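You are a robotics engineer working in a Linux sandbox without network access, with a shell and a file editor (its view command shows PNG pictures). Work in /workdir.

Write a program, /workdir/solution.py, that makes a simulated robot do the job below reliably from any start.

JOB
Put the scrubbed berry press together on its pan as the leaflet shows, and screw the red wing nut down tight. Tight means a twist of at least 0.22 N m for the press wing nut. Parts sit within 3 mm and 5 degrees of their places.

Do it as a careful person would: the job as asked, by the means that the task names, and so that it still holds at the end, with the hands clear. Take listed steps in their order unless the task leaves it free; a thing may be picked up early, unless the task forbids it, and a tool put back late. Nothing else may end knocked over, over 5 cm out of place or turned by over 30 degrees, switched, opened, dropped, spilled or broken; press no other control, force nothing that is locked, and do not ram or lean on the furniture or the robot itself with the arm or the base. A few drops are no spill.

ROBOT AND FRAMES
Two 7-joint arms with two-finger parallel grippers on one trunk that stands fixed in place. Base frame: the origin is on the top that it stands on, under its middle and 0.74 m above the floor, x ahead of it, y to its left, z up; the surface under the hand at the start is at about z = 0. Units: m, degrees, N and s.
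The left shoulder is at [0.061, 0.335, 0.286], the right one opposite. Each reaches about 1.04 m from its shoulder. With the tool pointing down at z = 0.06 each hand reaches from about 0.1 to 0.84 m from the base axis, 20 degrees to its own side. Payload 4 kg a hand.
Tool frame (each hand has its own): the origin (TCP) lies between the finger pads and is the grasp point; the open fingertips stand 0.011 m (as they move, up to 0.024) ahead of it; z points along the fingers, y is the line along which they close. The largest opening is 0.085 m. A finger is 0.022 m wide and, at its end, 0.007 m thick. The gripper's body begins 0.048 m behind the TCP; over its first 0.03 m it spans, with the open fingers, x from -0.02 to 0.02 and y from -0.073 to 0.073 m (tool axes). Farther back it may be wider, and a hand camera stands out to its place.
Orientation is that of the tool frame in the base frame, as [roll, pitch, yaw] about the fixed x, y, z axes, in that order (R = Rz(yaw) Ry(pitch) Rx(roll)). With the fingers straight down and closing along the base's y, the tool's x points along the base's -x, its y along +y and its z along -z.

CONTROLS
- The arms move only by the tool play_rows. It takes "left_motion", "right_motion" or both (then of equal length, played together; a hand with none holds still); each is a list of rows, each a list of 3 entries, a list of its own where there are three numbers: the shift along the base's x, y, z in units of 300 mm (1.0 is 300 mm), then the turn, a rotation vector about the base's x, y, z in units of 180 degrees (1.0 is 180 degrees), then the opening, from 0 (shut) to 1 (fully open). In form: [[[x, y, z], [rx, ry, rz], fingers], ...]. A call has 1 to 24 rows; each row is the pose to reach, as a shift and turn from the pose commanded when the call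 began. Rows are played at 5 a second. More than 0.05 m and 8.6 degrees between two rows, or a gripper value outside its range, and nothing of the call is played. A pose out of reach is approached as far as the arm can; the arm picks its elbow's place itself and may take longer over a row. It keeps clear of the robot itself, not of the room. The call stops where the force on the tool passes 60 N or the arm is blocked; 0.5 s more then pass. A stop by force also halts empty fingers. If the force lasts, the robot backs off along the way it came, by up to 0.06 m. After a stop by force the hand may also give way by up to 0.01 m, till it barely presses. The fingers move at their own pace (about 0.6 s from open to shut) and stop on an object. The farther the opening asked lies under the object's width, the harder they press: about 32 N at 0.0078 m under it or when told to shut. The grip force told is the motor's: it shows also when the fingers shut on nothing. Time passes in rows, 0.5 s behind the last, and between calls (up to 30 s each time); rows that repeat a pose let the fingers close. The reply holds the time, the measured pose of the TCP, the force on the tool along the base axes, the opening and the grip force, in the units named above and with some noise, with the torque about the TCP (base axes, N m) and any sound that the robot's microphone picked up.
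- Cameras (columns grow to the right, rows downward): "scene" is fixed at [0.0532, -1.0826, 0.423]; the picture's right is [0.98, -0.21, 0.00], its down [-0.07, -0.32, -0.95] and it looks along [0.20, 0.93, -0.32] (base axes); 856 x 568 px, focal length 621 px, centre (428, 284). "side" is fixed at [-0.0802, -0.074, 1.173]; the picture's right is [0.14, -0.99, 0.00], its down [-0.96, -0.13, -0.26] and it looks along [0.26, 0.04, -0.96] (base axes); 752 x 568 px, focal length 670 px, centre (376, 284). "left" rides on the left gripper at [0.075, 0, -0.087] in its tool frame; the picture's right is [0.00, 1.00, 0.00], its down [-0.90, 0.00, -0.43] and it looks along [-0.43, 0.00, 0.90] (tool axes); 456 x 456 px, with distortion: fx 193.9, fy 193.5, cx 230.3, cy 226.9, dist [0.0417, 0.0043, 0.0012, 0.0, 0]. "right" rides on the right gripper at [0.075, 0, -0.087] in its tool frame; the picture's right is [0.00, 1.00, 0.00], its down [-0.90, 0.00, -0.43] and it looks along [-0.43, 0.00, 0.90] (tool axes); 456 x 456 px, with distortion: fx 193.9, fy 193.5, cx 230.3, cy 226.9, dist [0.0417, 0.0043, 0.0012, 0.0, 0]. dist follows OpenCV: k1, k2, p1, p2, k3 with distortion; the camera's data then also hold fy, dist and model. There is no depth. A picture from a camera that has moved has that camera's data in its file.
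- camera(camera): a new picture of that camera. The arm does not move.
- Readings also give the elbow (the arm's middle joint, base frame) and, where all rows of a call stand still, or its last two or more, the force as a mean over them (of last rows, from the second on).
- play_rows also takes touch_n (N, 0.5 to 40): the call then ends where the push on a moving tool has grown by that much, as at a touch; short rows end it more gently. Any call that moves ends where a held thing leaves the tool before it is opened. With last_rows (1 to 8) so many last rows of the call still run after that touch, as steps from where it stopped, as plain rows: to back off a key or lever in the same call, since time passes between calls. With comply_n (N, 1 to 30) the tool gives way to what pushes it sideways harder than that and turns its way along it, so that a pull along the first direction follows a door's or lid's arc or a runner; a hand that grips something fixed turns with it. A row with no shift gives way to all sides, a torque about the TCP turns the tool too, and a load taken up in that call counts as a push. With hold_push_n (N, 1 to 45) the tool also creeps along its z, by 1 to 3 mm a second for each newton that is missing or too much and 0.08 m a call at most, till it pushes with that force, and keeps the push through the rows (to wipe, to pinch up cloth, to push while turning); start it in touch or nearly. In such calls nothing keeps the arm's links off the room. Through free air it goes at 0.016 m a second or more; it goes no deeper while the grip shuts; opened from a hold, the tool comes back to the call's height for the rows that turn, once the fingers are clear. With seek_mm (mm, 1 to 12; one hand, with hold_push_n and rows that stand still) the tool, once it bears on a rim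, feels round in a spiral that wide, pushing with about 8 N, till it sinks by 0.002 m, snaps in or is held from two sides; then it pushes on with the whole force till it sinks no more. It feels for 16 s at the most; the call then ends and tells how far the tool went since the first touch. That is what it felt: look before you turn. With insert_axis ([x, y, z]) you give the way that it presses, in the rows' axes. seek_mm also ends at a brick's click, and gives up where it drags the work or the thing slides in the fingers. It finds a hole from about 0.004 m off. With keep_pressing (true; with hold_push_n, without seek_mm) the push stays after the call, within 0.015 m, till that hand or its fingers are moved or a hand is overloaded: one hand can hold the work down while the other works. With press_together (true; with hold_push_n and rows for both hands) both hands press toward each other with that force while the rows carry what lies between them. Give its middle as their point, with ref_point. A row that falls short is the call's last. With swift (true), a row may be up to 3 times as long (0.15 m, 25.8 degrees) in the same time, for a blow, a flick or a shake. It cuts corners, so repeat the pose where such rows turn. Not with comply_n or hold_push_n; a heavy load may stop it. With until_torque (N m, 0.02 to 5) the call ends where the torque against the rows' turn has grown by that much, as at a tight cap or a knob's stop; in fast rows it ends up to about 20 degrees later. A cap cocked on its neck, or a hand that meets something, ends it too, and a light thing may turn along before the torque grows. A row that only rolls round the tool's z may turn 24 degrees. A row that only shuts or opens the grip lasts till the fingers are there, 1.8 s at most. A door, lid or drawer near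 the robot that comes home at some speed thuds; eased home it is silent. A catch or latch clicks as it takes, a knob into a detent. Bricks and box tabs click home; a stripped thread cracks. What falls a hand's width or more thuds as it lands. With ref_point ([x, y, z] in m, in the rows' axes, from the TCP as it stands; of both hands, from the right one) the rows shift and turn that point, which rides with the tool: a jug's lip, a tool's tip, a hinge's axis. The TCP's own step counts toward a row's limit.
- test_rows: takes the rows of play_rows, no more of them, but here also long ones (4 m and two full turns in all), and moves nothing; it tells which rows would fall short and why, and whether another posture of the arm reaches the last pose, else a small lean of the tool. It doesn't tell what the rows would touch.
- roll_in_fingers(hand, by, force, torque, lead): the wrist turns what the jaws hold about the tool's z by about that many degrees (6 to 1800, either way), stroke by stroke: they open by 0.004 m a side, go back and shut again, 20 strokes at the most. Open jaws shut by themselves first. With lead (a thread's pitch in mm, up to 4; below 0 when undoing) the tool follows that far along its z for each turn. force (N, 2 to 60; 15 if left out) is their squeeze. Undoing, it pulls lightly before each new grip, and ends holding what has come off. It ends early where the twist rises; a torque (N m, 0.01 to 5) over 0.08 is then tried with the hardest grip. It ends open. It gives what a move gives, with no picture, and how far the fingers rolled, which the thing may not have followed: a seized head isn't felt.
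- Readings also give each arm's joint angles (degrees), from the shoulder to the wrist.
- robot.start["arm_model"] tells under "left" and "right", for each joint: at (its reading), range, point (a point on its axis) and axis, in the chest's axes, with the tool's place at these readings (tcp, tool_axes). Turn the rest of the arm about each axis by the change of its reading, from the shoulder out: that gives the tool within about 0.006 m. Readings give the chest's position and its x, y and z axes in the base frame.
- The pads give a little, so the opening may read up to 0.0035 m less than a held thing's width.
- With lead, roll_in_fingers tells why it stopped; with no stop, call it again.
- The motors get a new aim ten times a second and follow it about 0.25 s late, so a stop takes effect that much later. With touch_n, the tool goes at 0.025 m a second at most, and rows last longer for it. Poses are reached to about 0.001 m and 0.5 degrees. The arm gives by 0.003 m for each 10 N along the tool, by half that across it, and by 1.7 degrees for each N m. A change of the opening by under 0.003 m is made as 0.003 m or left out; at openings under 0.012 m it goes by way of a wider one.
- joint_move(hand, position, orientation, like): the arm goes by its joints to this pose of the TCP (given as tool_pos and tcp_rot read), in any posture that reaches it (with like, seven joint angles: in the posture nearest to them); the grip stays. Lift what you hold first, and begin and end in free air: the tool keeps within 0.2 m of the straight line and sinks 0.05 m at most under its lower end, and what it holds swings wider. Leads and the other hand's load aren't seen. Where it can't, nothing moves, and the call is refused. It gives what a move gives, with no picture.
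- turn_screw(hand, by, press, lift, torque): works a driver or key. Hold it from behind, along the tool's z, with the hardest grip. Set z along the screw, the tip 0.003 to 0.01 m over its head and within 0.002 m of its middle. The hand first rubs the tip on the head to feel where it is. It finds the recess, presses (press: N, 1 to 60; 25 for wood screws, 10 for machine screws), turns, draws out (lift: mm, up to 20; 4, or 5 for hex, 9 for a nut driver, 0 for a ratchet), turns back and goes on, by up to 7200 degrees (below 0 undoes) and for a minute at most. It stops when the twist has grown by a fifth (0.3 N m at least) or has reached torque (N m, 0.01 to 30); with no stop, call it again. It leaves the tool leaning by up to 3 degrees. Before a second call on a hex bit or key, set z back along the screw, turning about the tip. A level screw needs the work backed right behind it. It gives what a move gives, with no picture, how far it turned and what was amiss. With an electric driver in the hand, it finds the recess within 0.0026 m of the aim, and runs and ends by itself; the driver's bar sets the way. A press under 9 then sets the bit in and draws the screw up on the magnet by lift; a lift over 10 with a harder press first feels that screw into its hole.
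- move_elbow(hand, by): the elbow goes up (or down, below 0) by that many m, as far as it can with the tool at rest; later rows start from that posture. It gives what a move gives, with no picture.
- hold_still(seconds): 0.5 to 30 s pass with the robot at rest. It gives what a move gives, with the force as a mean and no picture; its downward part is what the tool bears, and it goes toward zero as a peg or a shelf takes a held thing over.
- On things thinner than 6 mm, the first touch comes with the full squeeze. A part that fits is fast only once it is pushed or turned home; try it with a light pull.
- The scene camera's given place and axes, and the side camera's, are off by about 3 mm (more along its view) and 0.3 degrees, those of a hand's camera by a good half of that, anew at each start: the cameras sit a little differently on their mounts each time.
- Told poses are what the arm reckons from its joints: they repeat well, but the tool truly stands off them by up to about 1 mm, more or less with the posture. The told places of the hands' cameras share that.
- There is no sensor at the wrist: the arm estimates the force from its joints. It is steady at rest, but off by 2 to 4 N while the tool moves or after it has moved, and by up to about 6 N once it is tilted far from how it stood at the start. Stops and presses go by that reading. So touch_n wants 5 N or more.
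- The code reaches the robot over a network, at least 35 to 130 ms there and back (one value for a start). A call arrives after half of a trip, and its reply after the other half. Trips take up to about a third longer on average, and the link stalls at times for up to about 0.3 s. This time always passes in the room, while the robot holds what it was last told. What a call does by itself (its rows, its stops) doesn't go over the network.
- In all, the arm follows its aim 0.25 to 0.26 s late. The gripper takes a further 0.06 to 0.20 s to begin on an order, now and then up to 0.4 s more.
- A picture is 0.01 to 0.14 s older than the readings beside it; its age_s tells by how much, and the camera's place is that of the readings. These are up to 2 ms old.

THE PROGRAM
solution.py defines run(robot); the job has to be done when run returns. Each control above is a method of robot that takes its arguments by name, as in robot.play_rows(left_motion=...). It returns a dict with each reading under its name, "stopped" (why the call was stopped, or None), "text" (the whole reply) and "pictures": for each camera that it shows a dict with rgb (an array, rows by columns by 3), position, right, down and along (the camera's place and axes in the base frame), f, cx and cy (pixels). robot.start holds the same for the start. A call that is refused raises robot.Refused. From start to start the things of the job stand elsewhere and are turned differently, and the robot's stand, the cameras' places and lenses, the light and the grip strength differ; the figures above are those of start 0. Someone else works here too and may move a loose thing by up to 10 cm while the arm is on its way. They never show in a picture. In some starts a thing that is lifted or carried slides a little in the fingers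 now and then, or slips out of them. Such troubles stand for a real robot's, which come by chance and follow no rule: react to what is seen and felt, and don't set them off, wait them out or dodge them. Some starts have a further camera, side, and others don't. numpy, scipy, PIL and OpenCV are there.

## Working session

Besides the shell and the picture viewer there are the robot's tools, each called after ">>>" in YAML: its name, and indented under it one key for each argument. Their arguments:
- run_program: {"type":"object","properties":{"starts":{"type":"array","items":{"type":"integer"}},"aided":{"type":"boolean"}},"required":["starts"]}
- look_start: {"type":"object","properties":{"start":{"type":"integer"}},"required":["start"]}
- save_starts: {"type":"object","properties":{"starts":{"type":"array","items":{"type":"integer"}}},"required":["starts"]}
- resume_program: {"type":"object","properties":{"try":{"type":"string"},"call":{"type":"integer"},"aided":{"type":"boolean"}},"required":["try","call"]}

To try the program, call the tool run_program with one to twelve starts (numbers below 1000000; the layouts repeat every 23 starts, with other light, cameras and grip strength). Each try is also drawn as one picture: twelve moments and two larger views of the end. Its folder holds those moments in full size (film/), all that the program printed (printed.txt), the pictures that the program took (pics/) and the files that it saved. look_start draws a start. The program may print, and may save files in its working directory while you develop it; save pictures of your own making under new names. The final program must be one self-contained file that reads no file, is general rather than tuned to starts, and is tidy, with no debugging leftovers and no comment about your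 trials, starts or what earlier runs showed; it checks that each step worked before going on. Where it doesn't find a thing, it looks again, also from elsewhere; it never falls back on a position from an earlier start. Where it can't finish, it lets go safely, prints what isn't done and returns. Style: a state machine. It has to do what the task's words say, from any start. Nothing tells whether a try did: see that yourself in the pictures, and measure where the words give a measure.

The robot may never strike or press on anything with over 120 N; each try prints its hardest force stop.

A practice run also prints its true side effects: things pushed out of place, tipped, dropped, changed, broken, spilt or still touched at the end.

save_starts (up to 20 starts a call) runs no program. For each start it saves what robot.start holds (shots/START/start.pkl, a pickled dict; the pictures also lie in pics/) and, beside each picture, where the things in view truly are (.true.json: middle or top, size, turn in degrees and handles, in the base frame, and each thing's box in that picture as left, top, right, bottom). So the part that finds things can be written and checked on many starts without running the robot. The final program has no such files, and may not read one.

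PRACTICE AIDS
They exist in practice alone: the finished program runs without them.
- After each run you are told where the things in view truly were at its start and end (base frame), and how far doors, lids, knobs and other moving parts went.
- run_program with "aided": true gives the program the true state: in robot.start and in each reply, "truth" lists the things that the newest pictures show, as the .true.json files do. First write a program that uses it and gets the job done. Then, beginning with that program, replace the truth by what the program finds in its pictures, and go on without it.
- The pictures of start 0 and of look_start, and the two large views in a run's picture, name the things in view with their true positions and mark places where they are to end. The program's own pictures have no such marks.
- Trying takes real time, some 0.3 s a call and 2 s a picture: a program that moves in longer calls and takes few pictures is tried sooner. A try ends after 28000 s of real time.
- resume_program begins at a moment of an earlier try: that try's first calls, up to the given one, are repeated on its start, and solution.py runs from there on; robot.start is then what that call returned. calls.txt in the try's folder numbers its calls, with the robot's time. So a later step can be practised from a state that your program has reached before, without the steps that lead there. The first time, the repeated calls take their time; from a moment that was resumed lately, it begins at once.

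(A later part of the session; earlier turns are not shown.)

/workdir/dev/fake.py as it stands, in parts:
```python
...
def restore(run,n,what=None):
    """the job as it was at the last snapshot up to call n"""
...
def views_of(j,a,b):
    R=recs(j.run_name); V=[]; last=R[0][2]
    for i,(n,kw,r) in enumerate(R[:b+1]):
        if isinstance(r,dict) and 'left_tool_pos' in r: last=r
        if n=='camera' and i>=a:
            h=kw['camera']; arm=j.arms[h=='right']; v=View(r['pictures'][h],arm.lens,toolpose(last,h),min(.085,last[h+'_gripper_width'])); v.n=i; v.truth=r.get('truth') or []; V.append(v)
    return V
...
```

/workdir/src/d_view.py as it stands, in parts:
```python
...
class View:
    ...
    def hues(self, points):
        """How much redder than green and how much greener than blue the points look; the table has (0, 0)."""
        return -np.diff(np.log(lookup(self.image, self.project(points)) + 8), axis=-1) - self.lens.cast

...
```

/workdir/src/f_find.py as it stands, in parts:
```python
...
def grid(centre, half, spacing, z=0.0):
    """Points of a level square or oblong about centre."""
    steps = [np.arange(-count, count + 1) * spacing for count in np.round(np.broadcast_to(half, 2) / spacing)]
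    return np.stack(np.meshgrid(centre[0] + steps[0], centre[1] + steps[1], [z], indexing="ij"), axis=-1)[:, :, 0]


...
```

```bash
cd /workdir; sed -n 290,640p src/j_job.py
```

```text
        task.hold = inverse(held.pose) @ view.tool
        return self.pan_in([view], held)

    def is_seated(self, part, seat, views):
        """Whether the part has the seat's pose, with a margin for what a picture can't tell."""
        errors = difference(part.pose @ part.kind.turns, self.pan_in(views).pose @ seat.pose)
        turned = length(errors[:, 3:5] if seat.any_turn or not part.kind.period else errors[:, 3:]).min()
        return length(errors[0, :3]) < 0.0022 and turned < 4

    # ------------------------------------------------------------ the states that find things

    def locate_pan(self):
        """Finds the pan, from where the hands are or else from higher up."""
        if self.setbacks:
            for arm in self.arms:
                roll = 60 * np.sign(arm.posture[6])
                arm.go(shift(z=min(0.05, 0.5 - arm.height)) @ arm.aim @ turn("z", roll))
                self.views.append(arm.look())
        pan = find_pan(self.views)
        if not pan:
            raise Setback("the pan was not found")
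        self.world, self.views, self.setbacks = World(self.arms, pan), [], 0
        return self.survey

    def survey(self):
        """Measures the pan with each hand's camera, and takes pictures of the whole bench."""
        world, pan_views = self.world, []
        centre = world.pan.pose[:3, 3]
        self.park(self.arms[1])
        for arm in self.arms:
            outward, near = heading(centre - arm.kinematics.shoulder) + 13 * self.setbacks * (-1) ** self.setbacks, []
            for swing, tilt, height in ((-110, 0, 0.33), (-40, 15, 0.4), (40, 0, 0.33), (110, 15, 0.4)):
                azimuth = outward + swing * arm.side
                eye = centre + apply(turn("z", azimuth), (0 if tilt else 0.06, 0, height))
                near += self.look_from([arm], eye, azimuth + np.array([-10, 0, 10]), [tilt])
            if len(near) < 3:
                raise Setback("the pan could not be seen from enough sides")
            self.pans[arm] = calibrate(arm.lens, world.pan, near)
            pan_views += near
            self.views += near + self.look_over_side(arm)
        turned = turn_to_outlet(self.pans[arm], pan_views)
        if turned is None:
            raise Setback("the pan's outlet was not found")
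        self.pans = {arm: Body(PAN, pan.pose @ turned) for arm, pan in self.pans.items()}
        world.pan, self.setbacks = self.pans[arm], 0
        return self.take_stock

    def take_stock(self):
        """Finds the leaflet, the rack and the loose parts in the pictures, after a setback in more of them."""
        world = self.world
        for arm in self.arms[::-1] if self.setbacks else ():
            self.views += self.look_over_side(arm)
        world.things, parts = [], []
        leaflet = find_leaflet(self.views, world.pan)
        if leaflet:
            world.furniture[-1] = leaflet
        elif self.setbacks < 2:
            raise Setback("the leaflet was not found")
        for kind in (FULL_RACK, PRESS_PLATE, NUT, COLLAR, SPACER, HOOP, DRAIN_PLATE, STRAINER):
            count = max(1, sum(seat.kind is kind for seat in SEATS))
            found = candidates(kind, self.views, world.pan.pose[:3, 3] + [0.04, 0, 0], (0.4, 0.6), world.occluders(), count)
            if len(found) < count:
                raise Setback(f"the {kind.name} was not found")
            if kind is FULL_RACK:
                self.rack = Body(RACK, found[0].pose)
                parts += [Part(STAVE.shape, self.rack.pose @ slot, STAVE) for slot in SLOTS]
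            else:
                parts += [Part(kind.shape, body.pose, kind) for body in found]
            world.things = [self.rack] + parts
        self.parts, self.views, self.setbacks = parts, [], 0
        return self.choose

    def other_place(self, arms, views):
        """Where to look for the lost part next: in turns where the whole bench looks most like it, and where it was."""
        task = self.task
        task.searched.append(task.foot)
        if len(task.searched) % 3 == 0:
            return task.searched[0]
        views = views + [view for arm in arms for view in self.look_over_side(arm)]
        bench = task.part.kind, views, self.world.pan.pose[:3, 3] + [0.04, 0, 0], (0.4, 0.6), self.world.occluders()
        places = [body.middle for body in candidates(*bench, 1)]
        places += [cell for _, cell in itertools.islice(patches(*bench, lying=task.part.kind is STRAINER), 6)]
        return next((place for place in places if length(place - task.searched).min() > 0.03), task.part.pose[:3, 3])

    def fallen_strainer(self, arms, views):
        """The strainer if a near look shows it on its side where the views have something like it, else None."""
        others = self.world.occluders()
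        _, spot = next(patches(STRAINER, views, self.task.foot, 0.16, others, lying=True), (0, self.task.foot))
        near = self.look_about(arms, spot, 0.03, 0.18)
        return lying_strainer(near, spot, others) if near else None

    def search(self):
        """Looks for a part that may not be where it was thought to be: first nearby, then all over the bench."""
        task, part, kind, world = self.task, self.task.part, self.task.part.kind, self.world
        if part in world.things:
            world.things.remove(part)
        arms, others = sorted(self.arms, key=lambda arm: arm is not task.arm), world.occluders()
        views = self.look_about(arms, task.foot, 0.1, 0.35)
        found, in_slots = candidates(kind, views, task.foot, 0.16, others, 1), []
        if len(views) > 1:
            found.append(relocated(Body(part.shape, part.pose), views, others, 3 * bool(kind.period), 0.006))
        if len(views) > 1 and kind is STAVE:
            self.sight_rack(views)
            found += toppled(kind, views, task.foot, others)
            in_slots = [refined(Body(part.shape, slot @ lean), views, (0.0005, 0.0005, 0, 0.5, 0.5, 0.5), others, (2,))
                        for stave, slot in zip(self.racked(), self.rack.pose @ SLOTS) for lean in LEANS if not stave]
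        body = (kind is STRAINER and self.fallen_strainer(arms, views)) or likeliest(kind, found, views, others, in_slots)
        if not body:
            task.foot = self.other_place(arms, views)
            raise Setback(f"the {kind.name} was not found")
        part.pose = body.pose
        world.things.append(part)
        if kind is STAVE:
            self.sight_rack(views)
        if task.seat in SEATS[:-1] and self.is_seated(part, task.seat, views):
            part.seat, self.setbacks = task.seat, 0
        return self.choose

    # ------------------------------------------------------------ the states that move a part

    def choose(self):
        """Plans the trip that fills the next seat, or else one that prepares for it.

        A part that leans goes first, since it may lean on the others.
        """
        if not self.open_seats:
            return self.finish
        seat = self.open_seats[0]
        loose = [part for part in self.parts if part.kind is seat.kind and not part.seat]
        leaning = [part for part in loose if part.leaning and part not in self.racked()]
        task = self.task_for(leaning, seat) or self.task_for(loose, seat) or self.clearing_task(loose[0], seat)
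        if not task:
            raise Setback(f"no grip on the {seat.kind.name}")
        self.task = task
        if task.seat is not seat:
            self.setbacks += 1
            self.mishaps[task.part, task.arm, task.grip] += 1
        return self.approach

    def approach(self):
        """Brings the open fingers about the part, looking at it on the way."""
        part, arm, way = self.task.part, self.task.arm, self.task.way
        self.travel(arm, way.top)
        hold, rise, views = inverse(part.pose) @ way.end, max(0.06, LOOK_HEIGHT - way.end[2, 3]), []
        arm.grip = FULL_OPENING
        arm.go(*way.between(1, rise), pause=1)
        for lower in (0.045, 0.0, 0.0):
            views.append(arm.look())
            if not self.sight(part, views):
                raise Setback(f"the {part.kind.name} is not where it was")
            if part.kind is HOOP and len(views) == 1:
                part.pose = turned_to_lugs(part, views, self.world.occluders(part))
            if length(difference(part.pose @ hold, way.end)[3:]) > 20:
                self.retreat()
                self.setbacks += 1
                return self.choose
            way.end, arm.grip = part.pose @ hold, self.task.grip.width + APPROACH_PLAY
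            if rise > lower and arm.feel(way.at(rise), *way.between(rise, lower)):
                raise Setback(f"the hand met something on its way to the {part.kind.name}")
            rise = lower
        if length(way.end[:3, 3] - arm.pose[:3, 3]) > 0.001:
            arm.aim = arm.pose
            arm.go(way.end, pause=1)
        return self.grasp

    def grasp(self):
        """Grips the part and lifts it. The pads square it up, save for shifts along them and a turn between them."""
        task, arm = self.task, self.task.arm
        arm.set_opening(0)
        if not task.gripped:
            raise Setback(f"the {task.part.kind.name} is not between the fingers")
        error = difference(inverse(task.way.end) @ arm.pose, np.eye(4)) * [1, 0, 1, 0, 1, 0]
        task.hold = inverse(task.part.pose) @ task.way.end @ nudged(np.eye(4), error)
        self.world.things.remove(task.part)
        arm.go(*task.way.between(0, 0.04), stride=0.01)
        arm.go(*task.way.between(0.04, 1))
        return self.carry

    def carry(self):
        """Brings the held part to just over its guide and lines it up."""
        task, arm, seat = self.task, self.task.arm, self.task.seat
        way = self.way_to_seat(arm, seat, task.grip, task.hold, arm.posture)
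        if not way:
            raise Setback(f"no way to the seat of the {seat.kind.name}")
        task.way = way
        self.travel(arm, way.top, np.vstack([hand_spheres(task.grip.width), task.part.spheres(task.hold)]))
        turned = heading((inverse(self.world.pan.pose @ seat.pose) @ way.end @ inverse(task.hold))[:2, 0])
        entry = seat.entry - seat.pose[2, 3]
        arm.go(way.at(entry + 0.04), pause=1)
        for rise in (entry + 0.018, entry + 0.008):
            way.end = self.measure().pose @ seat.pose @ turn("z", turned) @ task.hold
            arm.settle(way.at(rise), inverse(task.hold)[:3, 3])
        return self.insert

    def insert(self):
        """Lowers the part until it rests on its seat. Where it catches on a rim, it is tried a little to the side."""
        task, arm, way = self.task, self.task.arm, self.task.way
        place, entry = way.end @ inverse(task.hold), task.seat.entry - task.seat.pose[2, 3]
        for probe in apply(turn("z", heading(way.end[:2, 1]) + 90), PROBES):
            if probe.any():
                way.end = shift(*probe) @ place @ task.hold
                arm.rise_to(way.end[2, 3] + entry + 0.005)
                arm.settle(way.at(entry + 0.005), inverse(task.hold)[:3, 3])
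            arm.sink_to(way.end[2, 3] + entry - 0.006, stride=0.0015)
            if task.rise < entry - 0.004:
                arm.sink_to(way.end[2, 3] - 0.004)
            if task.rise > task.seat.short + SEATED_WITHIN:
                self.measure()
                way.end = shift(*probe) @ place @ task.hold
            if task.rise <= task.seat.short + SEATED_WITHIN:
                task.part.pose, task.hold = way.end @ inverse(task.hold), None
                task.foot = task.part.pose[:3, 3]
                self.world.things.append(task.part)
                return self.screw if task.seat is SEATS[-1] else self.release
        raise Setback(f"the {task.part.kind.name} did not go home")

    def release(self):
        task, arm = self.task, self.task.arm
        arm.set_opening(task.grip.width + RELEASE_PLAY)
        arm.go(shift(z=0.04) @ arm.aim, stride=0.01)
        arm.grip = min(task.grip.width + 0.03, FULL_OPENING)
        arm.go(shift(z=0.03) @ arm.aim, pause=1)
        return self.check

    def check(self):
        """Makes sure from a picture that the part has stayed where it was put."""
        task = self.task
        views = [task.arm.look()]
        seen = self.sight(task.part, views)
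        task.arm.go(task.way.at(1))
        if task.seat not in SEATS:
            return self.choose if seen else self.search
        if not seen or not self.is_seated(task.part, task.seat, views):
            raise Setback(f"the {task.part.kind.name} is not seen in its place")
        task.part.seat, self.setbacks = task.seat, 0
        return self.choose

    # ------------------------------------------------------------ the states that screw the nut down

    def screw(self):
        """Turns the nut by its hub for as far as the wrist can roll, or till it runs snug."""
        task, arm = self.task, self.task.arm
        task.strokes, task.torque = task.strokes + 1, 0.0
        if task.strokes > MOST_STROKES:
            raise Setback("the wing nut does not go down")
        stroke = max(arm.wrist_turn + 140, 0)
        if arm.twist(task.part.pose, -stroke, 4, hold_push_n=4, until_torque=SNUG_TORQUE):
            task.torque = SNUG_TORQUE
        return self.inspect_nut

    def tighten(self):
        """The hub would slip between the pads, so the fingers stay just clear of it and drive the wings."""
        task = self.task
        task.torque = 0.0
        if task.arm.twist(task.part.pose, -70, 1, until_torque=TIGHT_TORQUE) and abs(task.arm.torque[2]) > 0.4:
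            task.torque = TIGHT_TORQUE
        return self.inspect_nut

    def inspect_nut(self):
        """Lifts the hand off the nut and looks how that stands. A torque counts only once the nut is down."""
        task, arm, nut = self.task, self.task.arm, self.task.part
        arm.set_opening(task.grip.width + APPROACH_PLAY)
        arm.rise_to(task.way.end[2, 3] + 0.042)
        views, others, bottom = [arm.look()], self.world.occluders(nut), task.seat.pose[2, 3]
        poses = [shift(*nut.pose[:2, 3], bottom + 0.006) @ turn("z", angle) for angle in range(0, NUT.period, 5)]
        found = best_placement(nut.shape, poses, (0, 0.008), 0.002, views, others, turn("x", 90)[:3, :3])
        found = refined(found, views, (0, 0, 0.003, 0, 0, 3), others)
        if support(found, views, others)[0] < NUT.sure:
            arm.twist(nut.pose, -30 * np.sign(arm.wrist_turn), 7)
            raise Setback("the wing nut is not seen on the spindle")
        nut.pose = found.pose
        if nut.pose[2, 3] > bottom + SEATED_WITHIN:
            task.torque = 0.0
        if task.torque < TIGHT_TORQUE:
            return self.regrip
        nut.seat = task.seat
        arm.rise_to(HOVER)
        return self.choose

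    def regrip(self):
        """Rolls the wrist back and brings the fingers about the nut's hub again."""
        task, arm, nut = self.task, self.task.arm, self.task.part
        back = 70 - arm.wrist_turn
        back += wrapped(heading(nut.pose[:2, 0]) - heading(arm.pose[:2, 0]) - back, NUT.period)
        arm.twist(nut.pose, back, 7)
        goal = min(nut.pose @ NUT.turns @ NUT.grips[0].pose, key=lambda pose: length(difference(pose, arm.pose)[3:]))
        if arm.feel(shift(z=0.025) @ goal, goal):
            raise Setback("the hand met something on its way to the wing nut")
        arm.set_opening(task.grip.width + 0.004 if task.torque else 0)
        return self.tighten if task.torque else self.screw

    # ------------------------------------------------------------ the states for trouble, and the last ones

    def holds_part(self):
        return bool(self.task) and self.task.hold is not None and self.task.gripped

    def recover(self):
        """Takes the hand up into free air, and goes on from what it still holds."""
        task, arm = self.task, self.task.arm
        if task.strokes:
            return self.inspect_nut
        task.setbacks += 1
        self.mishaps[task.part, arm, task.grip] += 1
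        if self.holds_part():
            self.retreat()
            return self.put_aside if task.setbacks > 1 else self.carry
        if task.hold is not None:
            task.foot = (arm.pose @ inverse(task.hold))[:3, 3]
            task.part.pose, task.hold = task.way.end @ inverse(task.hold), None
        if arm.grip == 0:
            arm.set_opening(task.grip.width + RELEASE_PLAY)
        self.retreat()
        return self.choose if task.part.seat else self.search

    def put_aside(self):
        """Sends the held part to a free place instead of its seat."""
        task = self.task
        for seats in (self.standing_room(task.part), self.lying_room(task.part)):
            ways = [(self.way_to_seat(task.arm, seat, task.grip, task.hold, task.arm.posture), seat)
                    for seat in seats if not np.allclose(seat.pose, task.seat.pose)]
            ways = [(way.cost, seat) for way, seat in ways if way]
            if ways:
                task.seat = min(ways, key=first)[1]
                break
        return self.carry

    def finish(self):
        """Sets down what the hand may still hold, clears the hand away and tells how things stand."""
        with suppress(Setback):
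            if self.holds_part():
                self.retreat()
                self.put_aside()
                self.carry()
        with suppress(Setback):
            if self.holds_part():
                self.task.arm.sink_to(0.02)
            if self.active:
                self.active.set_opening(self.active.opening + RELEASE_PLAY)
                self.active.rise_to(HOVER)
                self.park(self.active)
        left = ", ".join(f"{count} x {name}" for name, count in Counter(seat.kind.name for seat in self.open_seats).items())
        print(f"Not done. Not in place: {left}." if left else "The press is put together and its wing nut is tight.")


def run(robot):
    Job(robot).run()
```

```bash
cd /workdir/dev; ls; cat common.py fake.py hook.py ed.py ev.sh; cat x6.py; cat t47.py t46.py; ls ../runs
```

```text
collect.py
collect2.py
common.py
ed.py
ev.sh
fake.py
geo.py
held.py
hook.py
mkstate.py
pic.py
plan_all.py
replay.py
sheet.py
slips.py
snap.py
state.py
t1.py
t10.py
t11.py
t12.py
t13.py
t14.py
t15.py
t16.py
t17.py
t18.py
t19.py
t2.py
t20.py
t21.py
t22.py
t23.py
t24.py
t25.py
t26.py
t27.py
t28.py
t29.py
t3.py
t30.py
t31.py
t32.py
t33.py
t34.py
t35.py
t36.py
t37.py
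t38.py
t39.py
t4.py
t40.py
t41.py
t42.py
t43.py
t44.py
t45.py
t46.py
t47.py
t5.py
t6.py
t7.py
t8.py
t9.py
x1.py
x2.py
x3.py
x3_body.py
x4.py
x5.py
x6.py
x7.py
x8.py
xlib.py
import sys,pickle,glob,json,time,os
sys.path.insert(0,'/workdir/dev')
exec(''.join(open(f).read() for f in sorted(glob.glob('/workdir/src/*.py'))),globals())
from sheet import sheet
from geo import ld,plane,ortho,onz
np.set_printoptions(precision=4,suppress=True,linewidth=200)
def overlay(view,bodies,scale=3,crop=None,others=(),col=(0,255,255)):
    im=cv2.resize(np.clip(view.image,0,255).astype(np.uint8),None,fx=scale,fy=scale,interpolation=cv2.INTER_CUBIC)
    m=cv2.resize(view.clear,None,fx=scale,fy=scale)<0.5; im[m,2]=np.minimum(255,im[m,2].astype(int)+40)
    for b in bodies:
        e=b.visible_edges(view,[o for o in others if o is not b])
        for u in view.project(apply(b.pose,e[:,:3])): cv2.circle(im,tuple(((u+.5)*scale-.5).round().astype(int).tolist()),1 if scale>2 else 0,col,-1)
    if crop:
        c=(view.project(bodies[0].middle)*scale).astype(int); h=crop*scale//2
        im=np.pad(im,((2*h,2*h),(2*h,2*h),(0,0))); c=np.clip(c,-h,456*scale+h)+2*h; im=im[c[1]-h:c[1]+h,c[0]-h:c[0]+h]
    return im
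def records(run):
    out=[]
    with open(f'{run}/log.pkl','rb') as f:
        while True:
            try: out.append(pickle.load(f))
            except (EOFError,pickle.UnpicklingError): return out
def survey_data(run):
    """calibrated views of a survey run (x2)"""
    R=records(run); st=R[0][2]
    class Rb: start=st
    rd=Readings(Rb); arms={h:Arm(rd,h) for h in('left','right')}
    fv=[a.first_view for a in arms.values()]
    for v in fv: learn_cast(v)
    pan=find_pan(fv); V={h:[] for h in arms}
    last=st
    for n,kw,r in R[1:]:
        if 'left_tool_pos' in r: last=r
        if n=='camera': V[kw['camera']].append(View(r['pictures'][kw['camera']],arms[kw['camera']].lens,toolpose(last,kw['camera']),0.085))
    P=[calibrate(arms[h].lens,pan,V[h][:4]) for h in arms]
    s=int(run.split('start')[-1])
    tr=json.load(open(f'/workdir/shots/{s%23}/pics/000_left.true.json'))['things']
    return arms,P,V,tr
SURVEYS=sorted(glob.glob('/workdir/runs/009_*')+glob.glob('/workdir/runs/010_*'),key=lambda r:int(r.split('start')[-1]))
KIND={'outlet strainer':STRAINER,'drain plate':DRAIN_PLATE,'wooden press plate':PRESS_PLATE,'spacer block':SPACER,'thrust collar':COLLAR,'oak stave':STAVE,'basket hoop':HOOP} if 'STRAINER' in globals() else {}
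def true_body(t):
    return Body(KIND[t['name']].shape,shift(t['centre'][0],t['centre'][1],t['foot_top_z'][0])@turn('z',t['yaw']))
def toolpose(r,h):
    T=shift(*r[h+'_tool_pos']); T[:3,:3]=Rotation.from_euler('xyz',r[h+'_tcp_rot'],degrees=True).as_matrix(); return T
def job_views(run,cal={'left':None,'right':None}):
    """all views of a job run, with calibrated lenses: arms, pans, [(call index, hand, view, last readings)]"""
    R=[r for r in records(run) if r[0]!='note']; st=R[0][2]
    class Rb: start=st
    rd=Readings(Rb); arms={h:Arm(rd,h) for h in('left','right')}
    fv=[a.first_view for a in arms.values()]
    for v in fv: learn_cast(v)
    pan=find_pan(fv); V=[]; last=st
    for i,(n,kw,r) in enumerate(R):
        if isinstance(r,dict) and 'left_tool_pos' in r: last=r
        if n=='camera':
            h=kw['camera']; V.append((i,h,View(r['pictures'][h],arms[h].lens,toolpose(last,h),min(.085,last[h+'_gripper_width'])),{**last,'truth':r.get('truth')}))
    P={h:calibrate(arms[h].lens,pan,[v for _,g,v,_ in V if g==h][:4]) for h in arms}
    return arms,P,V
KINDS={s.kind.name:s.kind for s in SEATS}
def cases(what,kind=None,runs='*'):
    for f in sorted(glob.glob(f'/workdir/v/cases_{runs}.pkl')):
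        for c in pickle.load(open(f,'rb')):
            if c['what']==what and kind in(None,c['kind']):
                p,m,cast,tool,op=c['raw']; c['view']=View(p,Lens(m,cast),tool,op); c['id']=f"{f.split('cases_')[1][:-4].replace('_start','/')}@{c['i']}"
                c['others']=[Body(PAN,c['pan']),Body(RACK,c['rack'])]+[Body(KINDS[k].shape,p) for k,p,_ in c['things']]
                yield c
def err(c,body,within=0.03):
    T=[t for t in c['truth'] or () if KIND[t['name']].name==c['kind']]
    if not T: return None
    t=min(T,key=lambda t:length(np.array(t['centre'])-body.middle)); e=body.middle-t['centre']
    return (e,t['tilt']) if length(e)<within else None
def survey(run):
    D=pickle.load(open(f'/workdir/v/survey_{run}.pkl','rb'))
    return [View(p,Lens(m,c),t,o) for p,m,c,t,o in D['views']],Body(PAN,D['pan']),D['truth']
def search_cases(pat='*'):
    for f in sorted(glob.glob(f'/workdir/v/search_{pat}.pkl')):
        for c in pickle.load(open(f,'rb')):
            c['truth']=[t for v in c['views'] for t in v[1] or ()]
            c['views']=[View(p,Lens(m,ca),t,o) for (p,m,ca,t,o),_,_ in c['views']]
            c['others']=[Body(PAN,c['pan']),Body(TRUNK,np.eye(4)),Body(RACK,c['rack']),Body(LEAFLET,c['leaf'])]+[Body(KINDS[k].shape,p) for k,p in c['things']]
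            c['id']=f"{c['run'].split('/')[-1]}@{c['i']}"; K=KINDS[c['kind']]
            T=[t for t in c['truth'] if t['name'] in KIND and KIND[t['name']] is K and all(length(o.middle-t['centre'])>0.008 for o in c['others'][4:])]
            c['true']=T[-1] if T else None
            yield c
"""A kinematic stand-in for dry runs of the planning code."""
from common import *
class Fake:
    class Refused(Exception): pass
    def __init__(s,start):
        s.start=start; s.v=dict(start); s.k={h:Kinematics(start,h) for h in('left','right')}; s.n=0
    def setq(s,h,q):
        T=s.k[h].pose(q); s.v[h+'_joint angles']=np.degrees(q).tolist(); s.v[h+'_tool_pos']=T[:3,3].tolist(); s.v[h+'_tcp_rot']=Rotation.from_matrix(T[:3,:3]).as_euler('xyz',degrees=True).tolist()
    def joint_move(s,hand,position,orientation,like):
        s.n+=1; s.setq(hand,np.radians(like)); print('  jm',hand,np.round(like),np.round(position,3)); return dict(s.v)
    def camera(s,camera): return {'pictures':{camera:s.start['pictures'][camera]}}
def snaps(run):
    out=[]
    with open(f'/workdir/runs/{run}/snap.pkl','rb') as f:
        while True:
            try: s=pickle.load(f)
            except (EOFError,pickle.UnpicklingError): return out
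            if s: out.append(s)
_R={}
def recs(run):
    if run not in _R: _R.clear(); _R[run]=records('/workdir/runs/'+run)
    return _R[run]
def restore(run,n,what=None):
    """the job as it was at the last snapshot up to call n"""
    s=[s for s in snaps(run) if s['n']<=n and what in(None,s['what'])][-1]; f=Fake(recs(run)[0][2]); j=Job(f)
    for a,q,(m,c),o in zip(j.arms,s['q'],s['lens'],s['opening']): f.setq(a.hand,q); a.lens.mount,a.lens.cast=m,c; f.v[a.hand+'_gripper_width']=o
    j.readings.values.update(f.v)
    j.world=w=World(j.arms,Body(PAN,s['pan'])); j.pans={a:Body(PAN,p) for a,p in zip(j.arms,s['pans'])}
    if s['leaf'] is not None: w.furniture[-1]=Body(LEAFLET,s['leaf'])
    j.rack=Body(RACK,s['rack']); j.parts=[Part(KINDS[k].shape,p,KINDS[k],None if i is None else SEATS[i]) for k,p,i,_ in s['parts']]
    w.things=[j.rack]+[p for p,x in zip(j.parts,s['parts']) if x[3]]; j.active=None if s['active'] is None else j.arms[s['active']]; j.setbacks=s['setbacks']; t=s['task']
    if t:
        p=j.parts[t['part']]; seat=next((x for x in SEATS if np.allclose(x.pose,t['seat']) and x.kind is p.kind),None) or Seat(p.kind,t['seat'],0)
        j.task=Task(p,seat,j.arms[t['arm']],Grip(*t['grip']),Way(t['end'],t['course'],t['hold'] is None,0,t['top']),t['foot'],t['hold'])
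    j.snap=s; j.run_name=run
    return j
def views_of(j,a,b):
    R=recs(j.run_name); V=[]; last=R[0][2]
    for i,(n,kw,r) in enumerate(R[:b+1]):
        if isinstance(r,dict) and 'left_tool_pos' in r: last=r
        if n=='camera' and i>=a:
            h=kw['camera']; arm=j.arms[h=='right']; v=View(r['pictures'][h],arm.lens,toolpose(last,h),min(.085,last[h+'_gripper_width'])); v.n=i; v.truth=r.get('truth') or []; V.append(v)
    return V
def staves_only():
    Job.open_seats=property(lambda s:[seat for seat in SEATS[6:14] if not any(p.seat is seat for p in s.parts)])


# ---- dev hook
import pickle as _pickle, time as _time, traceback as _tb
np.set_printoptions(precision=4, suppress=True, linewidth=220)
_L = {'r': {}, 'n': 0, 'sup': None}
def _wrap(owner, name, after=None, before=None):
    f = owner[name] if isinstance(owner, dict) else getattr(owner, name, None)
    if f is None: return
    def g(*a, **k):
        b = before(*a, **k) if before else None
        out = f(*a, **k)
        if after: after(b, out, *a, **k)
        return out
    g.__name__ = name
    if isinstance(owner, dict): owner[name] = g
    else: setattr(owner, name, g)
def _mm(v): return np.round(np.array(v) * 1e3, 1).tolist()
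def _truth(body):
    T = _L['r'].get('truth')
    if not T: return None
    t = min(T, key=lambda t: length(np.array(t['centre']) - body.middle))
    return t if length(np.array(t['centre']) - body.middle) < 0.03 else None
def _err(body, R=np.eye(3)):
    t = _truth(body)
    return ('err', _mm((body.middle - t['centre']) @ R), 'tilt', t['tilt']) if t else ()
def _sight(b, out, job, part, *a, **k):
    print('@%d sight' % _L['n'], part.kind.name, out, np.round(_L['sup'], 2).tolist(), _mm((part.pose - b)[:2, 3]), *_err(part, part.pose[:3, :3] if part.kind is STAVE else np.eye(3)))
def _inhand(b, out, body, view, *a, **k):
    print('@%d inhand' % _L['n'], _mm((body.pose - out.pose)[2, 3]), *_err(out, np.column_stack([unit(view.tool[:3, 0] * [1, 1, 0]), view.tool[:3, 1], UP])))
def _measure(b, out, job):
    print('      pan', _mm((out.pose - job.pans[job.task.arm].pose)[:3, 3]))
def _choose(b, out, job):
    t = job.task
    if t and out and out.__name__ == 'approach':
        print('@%d CHOOSE' % _L['n'], t.part.kind.name, SEATS.index(t.seat) if t.seat in SEATS else 'ASIDE', t.arm.hand, 'grip', (t.part.kind.grips + t.part.kind.spare_grips + t.part.kind.lying_grips).index(t.grip), 'course', t.way.course[0, 0], 'tilt', round(angle_between(t.part.pose[:3, 2], UP)), 'to tilt', round(angle_between(t.seat.pose[:3, 2], UP)), 'cost', round(t.way.cost, 1), _mm(t.part.pose[:2, 3]), 'cpu', round(_time.process_time()))
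def _nut(b, out, job):
    t = job.task
    print('@%d nut' % _L['n'], t.strokes, 'torque', t.torque, 'z', _mm(t.part.pose[2, 3] - t.seat.pose[2, 3]), 'lag', round(wrapped(heading(t.part.pose[:2, 0]) - heading(t.arm.pose[:2, 0]), 180)), np.round(_L['sup'], 2).tolist(), 'q7', round(np.degrees(t.arm.posture[6])))
def _release(job):
    print('@%d release' % _L['n'], job.task.part.kind.name, 'off', _mm(job.task.arm.pose[:3, 3] - job.task.way.end[:3, 3]))
def _cands(b, out, kind, *a, **k):
    print('@%d found' % _L['n'], kind.name, [np.round(c.pose[:2, 3], 3).tolist() for c in out])
def _search(b, out, job):
    p = job.task.part
    print('@%d search' % _L['n'], p.kind.name, _mm(p.middle), 'tilt', round(angle_between(p.pose[:3, 2], UP)), *_err(p))
def _likeliest(b, out, kind, bodies, views, others, fav=()):
    print('@%d likeliest' % _L['n'], sorted({(round(float(s), 2), n, round(angle_between(b.pose[:3, 2], UP))) for b in [*bodies, *fav] for s, n in [support(b, views, others)]})[::-1][:5])
def _swung(b, out, body, view, *a):
    print('@%d swung' % _L['n'], np.round(difference(out.pose, body.pose).reshape(2, 3) @ view.tool[:3, :3] * [[1e3], [1]], 1).ravel().tolist(), 'sup', round(support(out, [view])[0], 2), 'tilt', round(angle_between(out.pose[:3, 2], UP), 1), *_err(out))
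def _rise(arm, h, *a, **k):
    if h < 0.3 and _tb.extract_stack()[-3].name == 'insert': print('@%d PROBE' % _L['n'], round(arm.height, 4))
def _snapshot(job, what, n):
    w, t = job.world, job.task
    if not w or not job.parts: return None
    return dict(what=what, n=n, parts=[(p.kind.name, p.pose.copy(), SEATS.index(p.seat) if p.seat else None, p in w.things) for p in job.parts],
                rack=job.rack.pose.copy(), pan=w.pan.pose, pans=[job.pans[a].pose for a in job.arms], leaf=w.furniture[-1].pose if w.furniture[-1].shape is LEAFLET else None,
                lens=[(a.lens.mount, a.lens.cast) for a in job.arms], q=[a.posture for a in job.arms], opening=[a.opening for a in job.arms], active=job.active and job.arms.index(job.active), setbacks=job.setbacks,
                task=t and dict(part=job.parts.index(t.part), arm=job.arms.index(t.arm), foot=t.foot.copy(), seat=t.seat.pose, grip=(t.grip.pose, t.grip.width), end=t.way.end, course=t.way.course, top=t.way.top, hold=t.hold))
def _snap(what):
    def before(job):
        with open('snap.pkl', 'ab') as f: _pickle.dump(_snapshot(job, what, _L['n']), f)
    return before
if 'Job' in globals():
    for _w in ('choose', 'search', 'approach', 'carry'): _wrap(Job, _w, None, _snap(_w))
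    _wrap(globals(), 'support', lambda b, out, *a, **k: _L.update(sup=out))
    _wrap(Job, 'search', _search); _wrap(globals(), 'likeliest', _likeliest); _wrap(globals(), 'swung', _swung)
    _wrap(globals(), 'slid', _inhand); _wrap(globals(), 'candidates', _cands)
    _wrap(Job, 'sight', _sight, lambda job, part, *a, **k: part.pose.copy()); _wrap(Job, 'measure', _measure); _wrap(Job, 'choose', _choose)
    _wrap(Job, 'inspect_nut', _nut); _wrap(Job, 'release', None, _release); _wrap(Arm, 'rise_to', None, _rise)
class _Logged:
    def __init__(s, robot):
        s.robot, s.start, s.Refused, s.n = robot, robot.start, robot.Refused, 0
        s.f = open('log.pkl', 'wb'); _pickle.dump(('start', {}, robot.start), s.f); s.t0 = _time.time()
    def __getattr__(s, name):
        def call(**kw):
            s.n += 1; t = _time.time()
            try:
                r = getattr(s.robot, name)(**kw)
            except s.robot.Refused as e:
                _pickle.dump((name, kw, str(e)), s.f); print('   #%d' % s.n, name, 'REFUSED', e); raise
            _pickle.dump((name, kw, r), s.f); s.f.flush(); _L['r'] = r; _L['n'] = s.n
            h = kw.get('hand') or kw.get('camera') or ('left' if 'left_motion' in kw else 'right')
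            o = {k: v for k, v in kw.items() if not k.endswith('motion') and k not in ('hand', 'position', 'orientation')}
            if 'like' in o: o['like'] = np.round(o['like']).astype(int).tolist()
            if h + '_tool_pos' in r:
                known = set(s.start) | {'truth'}
                extra = {k: v for k, v in r.items() if k not in known and 'mean' not in k and 'joints allow' not in k}
                print('   #%d %.1fs(%d)' % (s.n, r['time_s'], _time.time() - s.t0), name[:5], h[0], len(kw.get(h + '_motion', '')), o or '', r[h + '_tool_pos'], r[h + '_tcp_rot'], 'F', r[h + '_wrist_force'], 'T', r[h + '_ft_torque'],
                      'w', r[h + '_gripper_width'], r[h + '_grip_force'], 'q', np.round(r[h + '_joint angles']).astype(int).tolist(), r['stopped'] or '', extra or '', list(r['pictures']) or '')
            else:
                print('   #%d' % s.n, name, o, '' if name == 'camera' else r['text'][:300])
            return r
        return call
_run = run
def run(robot):
    try:
        _run(_Logged(robot))
    except Exception:
        print(_tb.format_exc())
    print('cpu', _time.process_time())
    print('\n' * 3000)
def sub(f,a,b):
    f='/workdir/src/'+f; s=open(f).read(); assert s.count(a)==1,(f,a,s.count(a)); open(f,'w').write(s.replace(a,b))
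def between(f,a,b,new):
    f='/workdir/src/'+f; s=open(f).read(); i=s.index(a); j=s.index(b,i) if b else len(s); open(f,'w').write(s[:i]+new+s[j:])
#!/bin/bash
# ev.sh RUN [N] -> events of a run
grep -E 'DROP|CHOOSE|Setback|search|likeliest|swung|PROBE|False|done|together|Error|File| nut ' runs/$1/printed.txt | grep -v '^   #' | grep -v 'dropped on purpose' | sed -e 's/stopped in row . (.* hand): //' -e 's/; the commanded.*//' -e 's/ cpu.*//' | cut -c1-150 | uniq -c | sed 's/^ *1 //' | head -${2:-70}


# ---- experiment: the strainer is dropped until it topples
_rng = None
_n = [0]
Job.open_seats = property(lambda s: [seat for seat in SEATS[:1] if not any(p.seat is seat for p in s.parts)])
_grasp = Job.grasp
def grasp(self):
    global _rng
    task, arm = self.task, self.task.arm
    if _rng is None:
        _rng = np.random.default_rng(int(abs(self.readings.robot.start['left_tool_pos'][0] * 1e4)))
    if not task.part.upright or _n[0] >= 4:
        _n[0] = 9
        return _grasp(self)
    _n[0] += 1
    arm.set_opening(0)
    task.hold = inverse(task.part.pose) @ arm.pose
    self.world.things.remove(task.part)
    h = _rng.choice([0.01, 0.02, 0.03]) + 0.01 * _n[0]
    start = arm.pose
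    off = _rng.normal(size=6) * [0.002, 0.002, 0, 4, 4, 1]
    arm.go(nudged(task.way.at(h), off), stride=0.02)
    print('@%d DROP' % _L['n'], round(h, 3), np.round(off * [1e3, 1e3, 1, 1, 1, 1], 1).tolist())
    arm.grip = 0.035
    arm.go(shift(z=0.02) @ arm.aim, pause=2)
    self.setbacks = 0
    raise Setback('dropped on purpose')
Job.grasp = grasp
_search0 = Job.search
def search(self):
    try:
        return _search0(self)
    finally:
        print('likeliest truth', [(t['centre'], t['tilt'], t['yaw']) for t in _L['r'].get('truth') or () if 'strainer' in t['name']])
        if self.setbacks > 7: self.setbacks = 99
Job.search = search
from plan_all import *
for run in sys.argv[1:]:
    s=[x for x in snaps(run) if x['what']=='choose'][-1]; j=restore(run,s['n'],'choose'); line=run+' '
    for k in range(7):
        if j.open_seats[0].kind is not STRAINER: break
        line+=step(j)
    print(line,flush=True)
"""Monte-Carlo: lying strainer / stave plans"""
from plan_all import *
K={'strainer':STRAINER,'stave':STAVE}[sys.argv[1]]
for s in map(int,sys.argv[2:]):
    rng=np.random.default_rng(s)
    for rep in range(2):
        j=setup(s); fill(j,0 if K is STRAINER else 6+rep*4); p=next(p for p in j.parts if p.kind is K and not p.seat); home=p.middle*[1,1,0]
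        while True:
            p.pose=shift(*(home+apply(turn('z',rng.uniform(0,360)),(rng.uniform(0,0.08) if K is STRAINER else rng.uniform(0.06,0.15),0,0))))@turn('z',rng.uniform(0,360))@K.lying[0]
            if min(o.distance(p.points).min() for o in j.world.occluders(p))>0.003: break
        if K is STAVE:
            for q in j.parts:
                if q.kind is K and q is not p and not q.seat: q.kind=replace(K)
        line=f'{s} {p.middle[:2].round(2)} {round(heading(p.pose[:2,2]))} '
        for k in range(5):
            if p.seat: break
            line+=step(j)
        print(line,flush=True)
003_start5
004_start0
005_start0
006_start0
007_start0
008_start21
009_start0
009_start19
010_start10
010_start11
010_start13
010_start17
010_start18
010_start2
010_start21
010_start3
010_start4
010_start5
010_start6
010_start8
011_start0
011_start10
011_start20
011_start4
012_start0
012_start10
012_start20
012_start4
013_start0
013_start1
013_start10
013_start13
013_start20
013_start3
013_start4
013_start5
014_start5
015_start5
016_start0
016_start1
016_start12
016_start13
016_start14
016_start2
016_start5
016_start6
016_start7
016_start8
017_start10
017_start11
017_start15
017_start16
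017_start17
017_start3
017_start4
017_start9
018_start10
018_start11
018_start15
018_start16
018_start17
018_start18
018_start19
018_start3
018_start4
018_start9
019_start19
019_start20
019_start21
019_start22
019_start23
019_start24
019_start25
019_start28
019_start30
019_start31
019_start35
019_start36
020_start0
020_start11
020_start14
020_start17
020_start20
020_start3
020_start5
020_start8
021_start13
021_start17
021_start22
021_start3
021_start8
021_start9
022_start11
022_start13
022_start14
022_start20
022_start22
022_start3
022_start5
022_start9
023_start0
023_start14
023_start19
023_start2
023_start30
023_start35
023_start6
023_start8
```

```bash
cd /workdir/dev; cat plan_all.py; cat > t48.py <<'E'
from fake import *
ims=[]
for run,a,b in (('023_start19',597,603),('023_start35',559,565),('023_start0',584,590)):
    j=restore(run,a,'search'); V=views_of(j,a,b); print(run,j.task.foot,len(V))
    for v in V:
        h=v.hues(grid(j.task.foot,0.25,0.004,0.015))
        ims.append(cv2.resize(np.clip(v.image,0,255).astype(np.uint8),None,fx=1,fy=1))
from PIL import Image
n=len(ims); W=4; H=(n+W-1)//W
o=np.zeros((456*H,456*W,3),np.uint8)
for i,im in enumerate(ims): o[456*(i//W):456*(i//W+1),456*(i%W):456*(i%W+1)]=im
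Image.fromarray(o).save('/workdir/v/o.png')
E
python3 t48.py
```

```text
"""dry planning over the layouts"""
from fake import *
import io,contextlib
def setup(s):
    st=pickle.load(open(f'/workdir/shots/{s}/start.pkl','rb')); f=Fake(st)
    j=Job(f); views=[a.first_view for a in j.arms]
    for v in views: learn_cast(v)
    j.world=w=World(j.arms,find_pan(views)); lf=find_leaflet(views,w.pan)
    w.furniture[-1:]=[lf] if lf else []
    tr=json.load(open(f'/workdir/shots/{s}/pics/000_left.true.json'))['things']
    j.parts=[Part(KIND[t['name']].shape,true_body(t).pose,KIND[t['name']]) for t in tr]
    S=[p for p in j.parts if p.kind is STAVE]; p=S[0].pose.copy(); p[:3,3]=np.mean([b.pose[:3,3] for b in S],0)*[1,1,0]; j.rack=Body(RACK,p)
    w.things+=j.parts+[j.rack]
    with contextlib.redirect_stdout(io.StringIO()): j.park(j.arms[1]); j.park(j.arms[0])
    return j
def step(j):
    w=j.world; seat=j.open_seats[0]; t0=time.time()
    with contextlib.redirect_stdout(io.StringIO()):
        try:
            j.choose(); t=j.task; part,arm=t.part,t.arm; j.travel(arm,t.way.top); hold=inverse(part.pose)@t.way.end
            w.things.remove(part); back=j.way_to_seat(arm,t.seat,t.grip,hold,arm.posture); j.travel(arm,back.top,np.vstack([hand_spheres(t.grip.width),part.spheres(hold)])); w.things.append(part)
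            k=part.kind; tilt=round(angle_between(part.pose[:3,2],UP))
            part.pose=back.end@inverse(hold)
            if t.seat is seat: part.seat=seat
            return f'{k.name[:3]}{"/%d"%tilt if tilt else ""}:{t.way.cost:.1f}{arm.hand[0]}{(k.grips+k.spare_grips+k.lying_grips).index(t.grip)}{"" if not t.way.course.any() else "f" if t.way.course is FLAT else "s"}{"" if t.seat is seat else "[ASIDE]" if part.upright else "[LAY]"}{"(%ds)"%(time.time()-t0) if time.time()-t0>8 else ""} '
        except Setback as e:
            part=next(p for p in j.parts if p.kind is seat.kind and not p.seat); part.seat=seat; part.pose=w.pan.pose@seat.pose
            return f'[{e}] '
def fill(j,n):
    for seat in SEATS[:n]:
        p=next((p for p in j.parts if p.kind is seat.kind and not p.seat),None) or Part(seat.kind.shape,None,seat.kind)
        if p not in j.parts: j.parts.append(p); j.world.things.append(p)
        p.seat=seat; p.pose=j.world.pan.pose@seat.pose
if __name__=='__main__':
  for s in map(int,sys.argv[1:]):
    j=setup(s); line=f'{s} '; t0=time.time()
    for n in range(24):
        if j.open_seats[0].kind is NUT: break
        line+=step(j)
    print(line,round(time.time()-t0),flush=True)
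023_start19 [ 0.5402 -0.2657  0.159 ] 4
023_start35 [ 0.5803 -0.1468  0.1584] 4
023_start0 [ 0.541  -0.5265  0.209 ] 4
```

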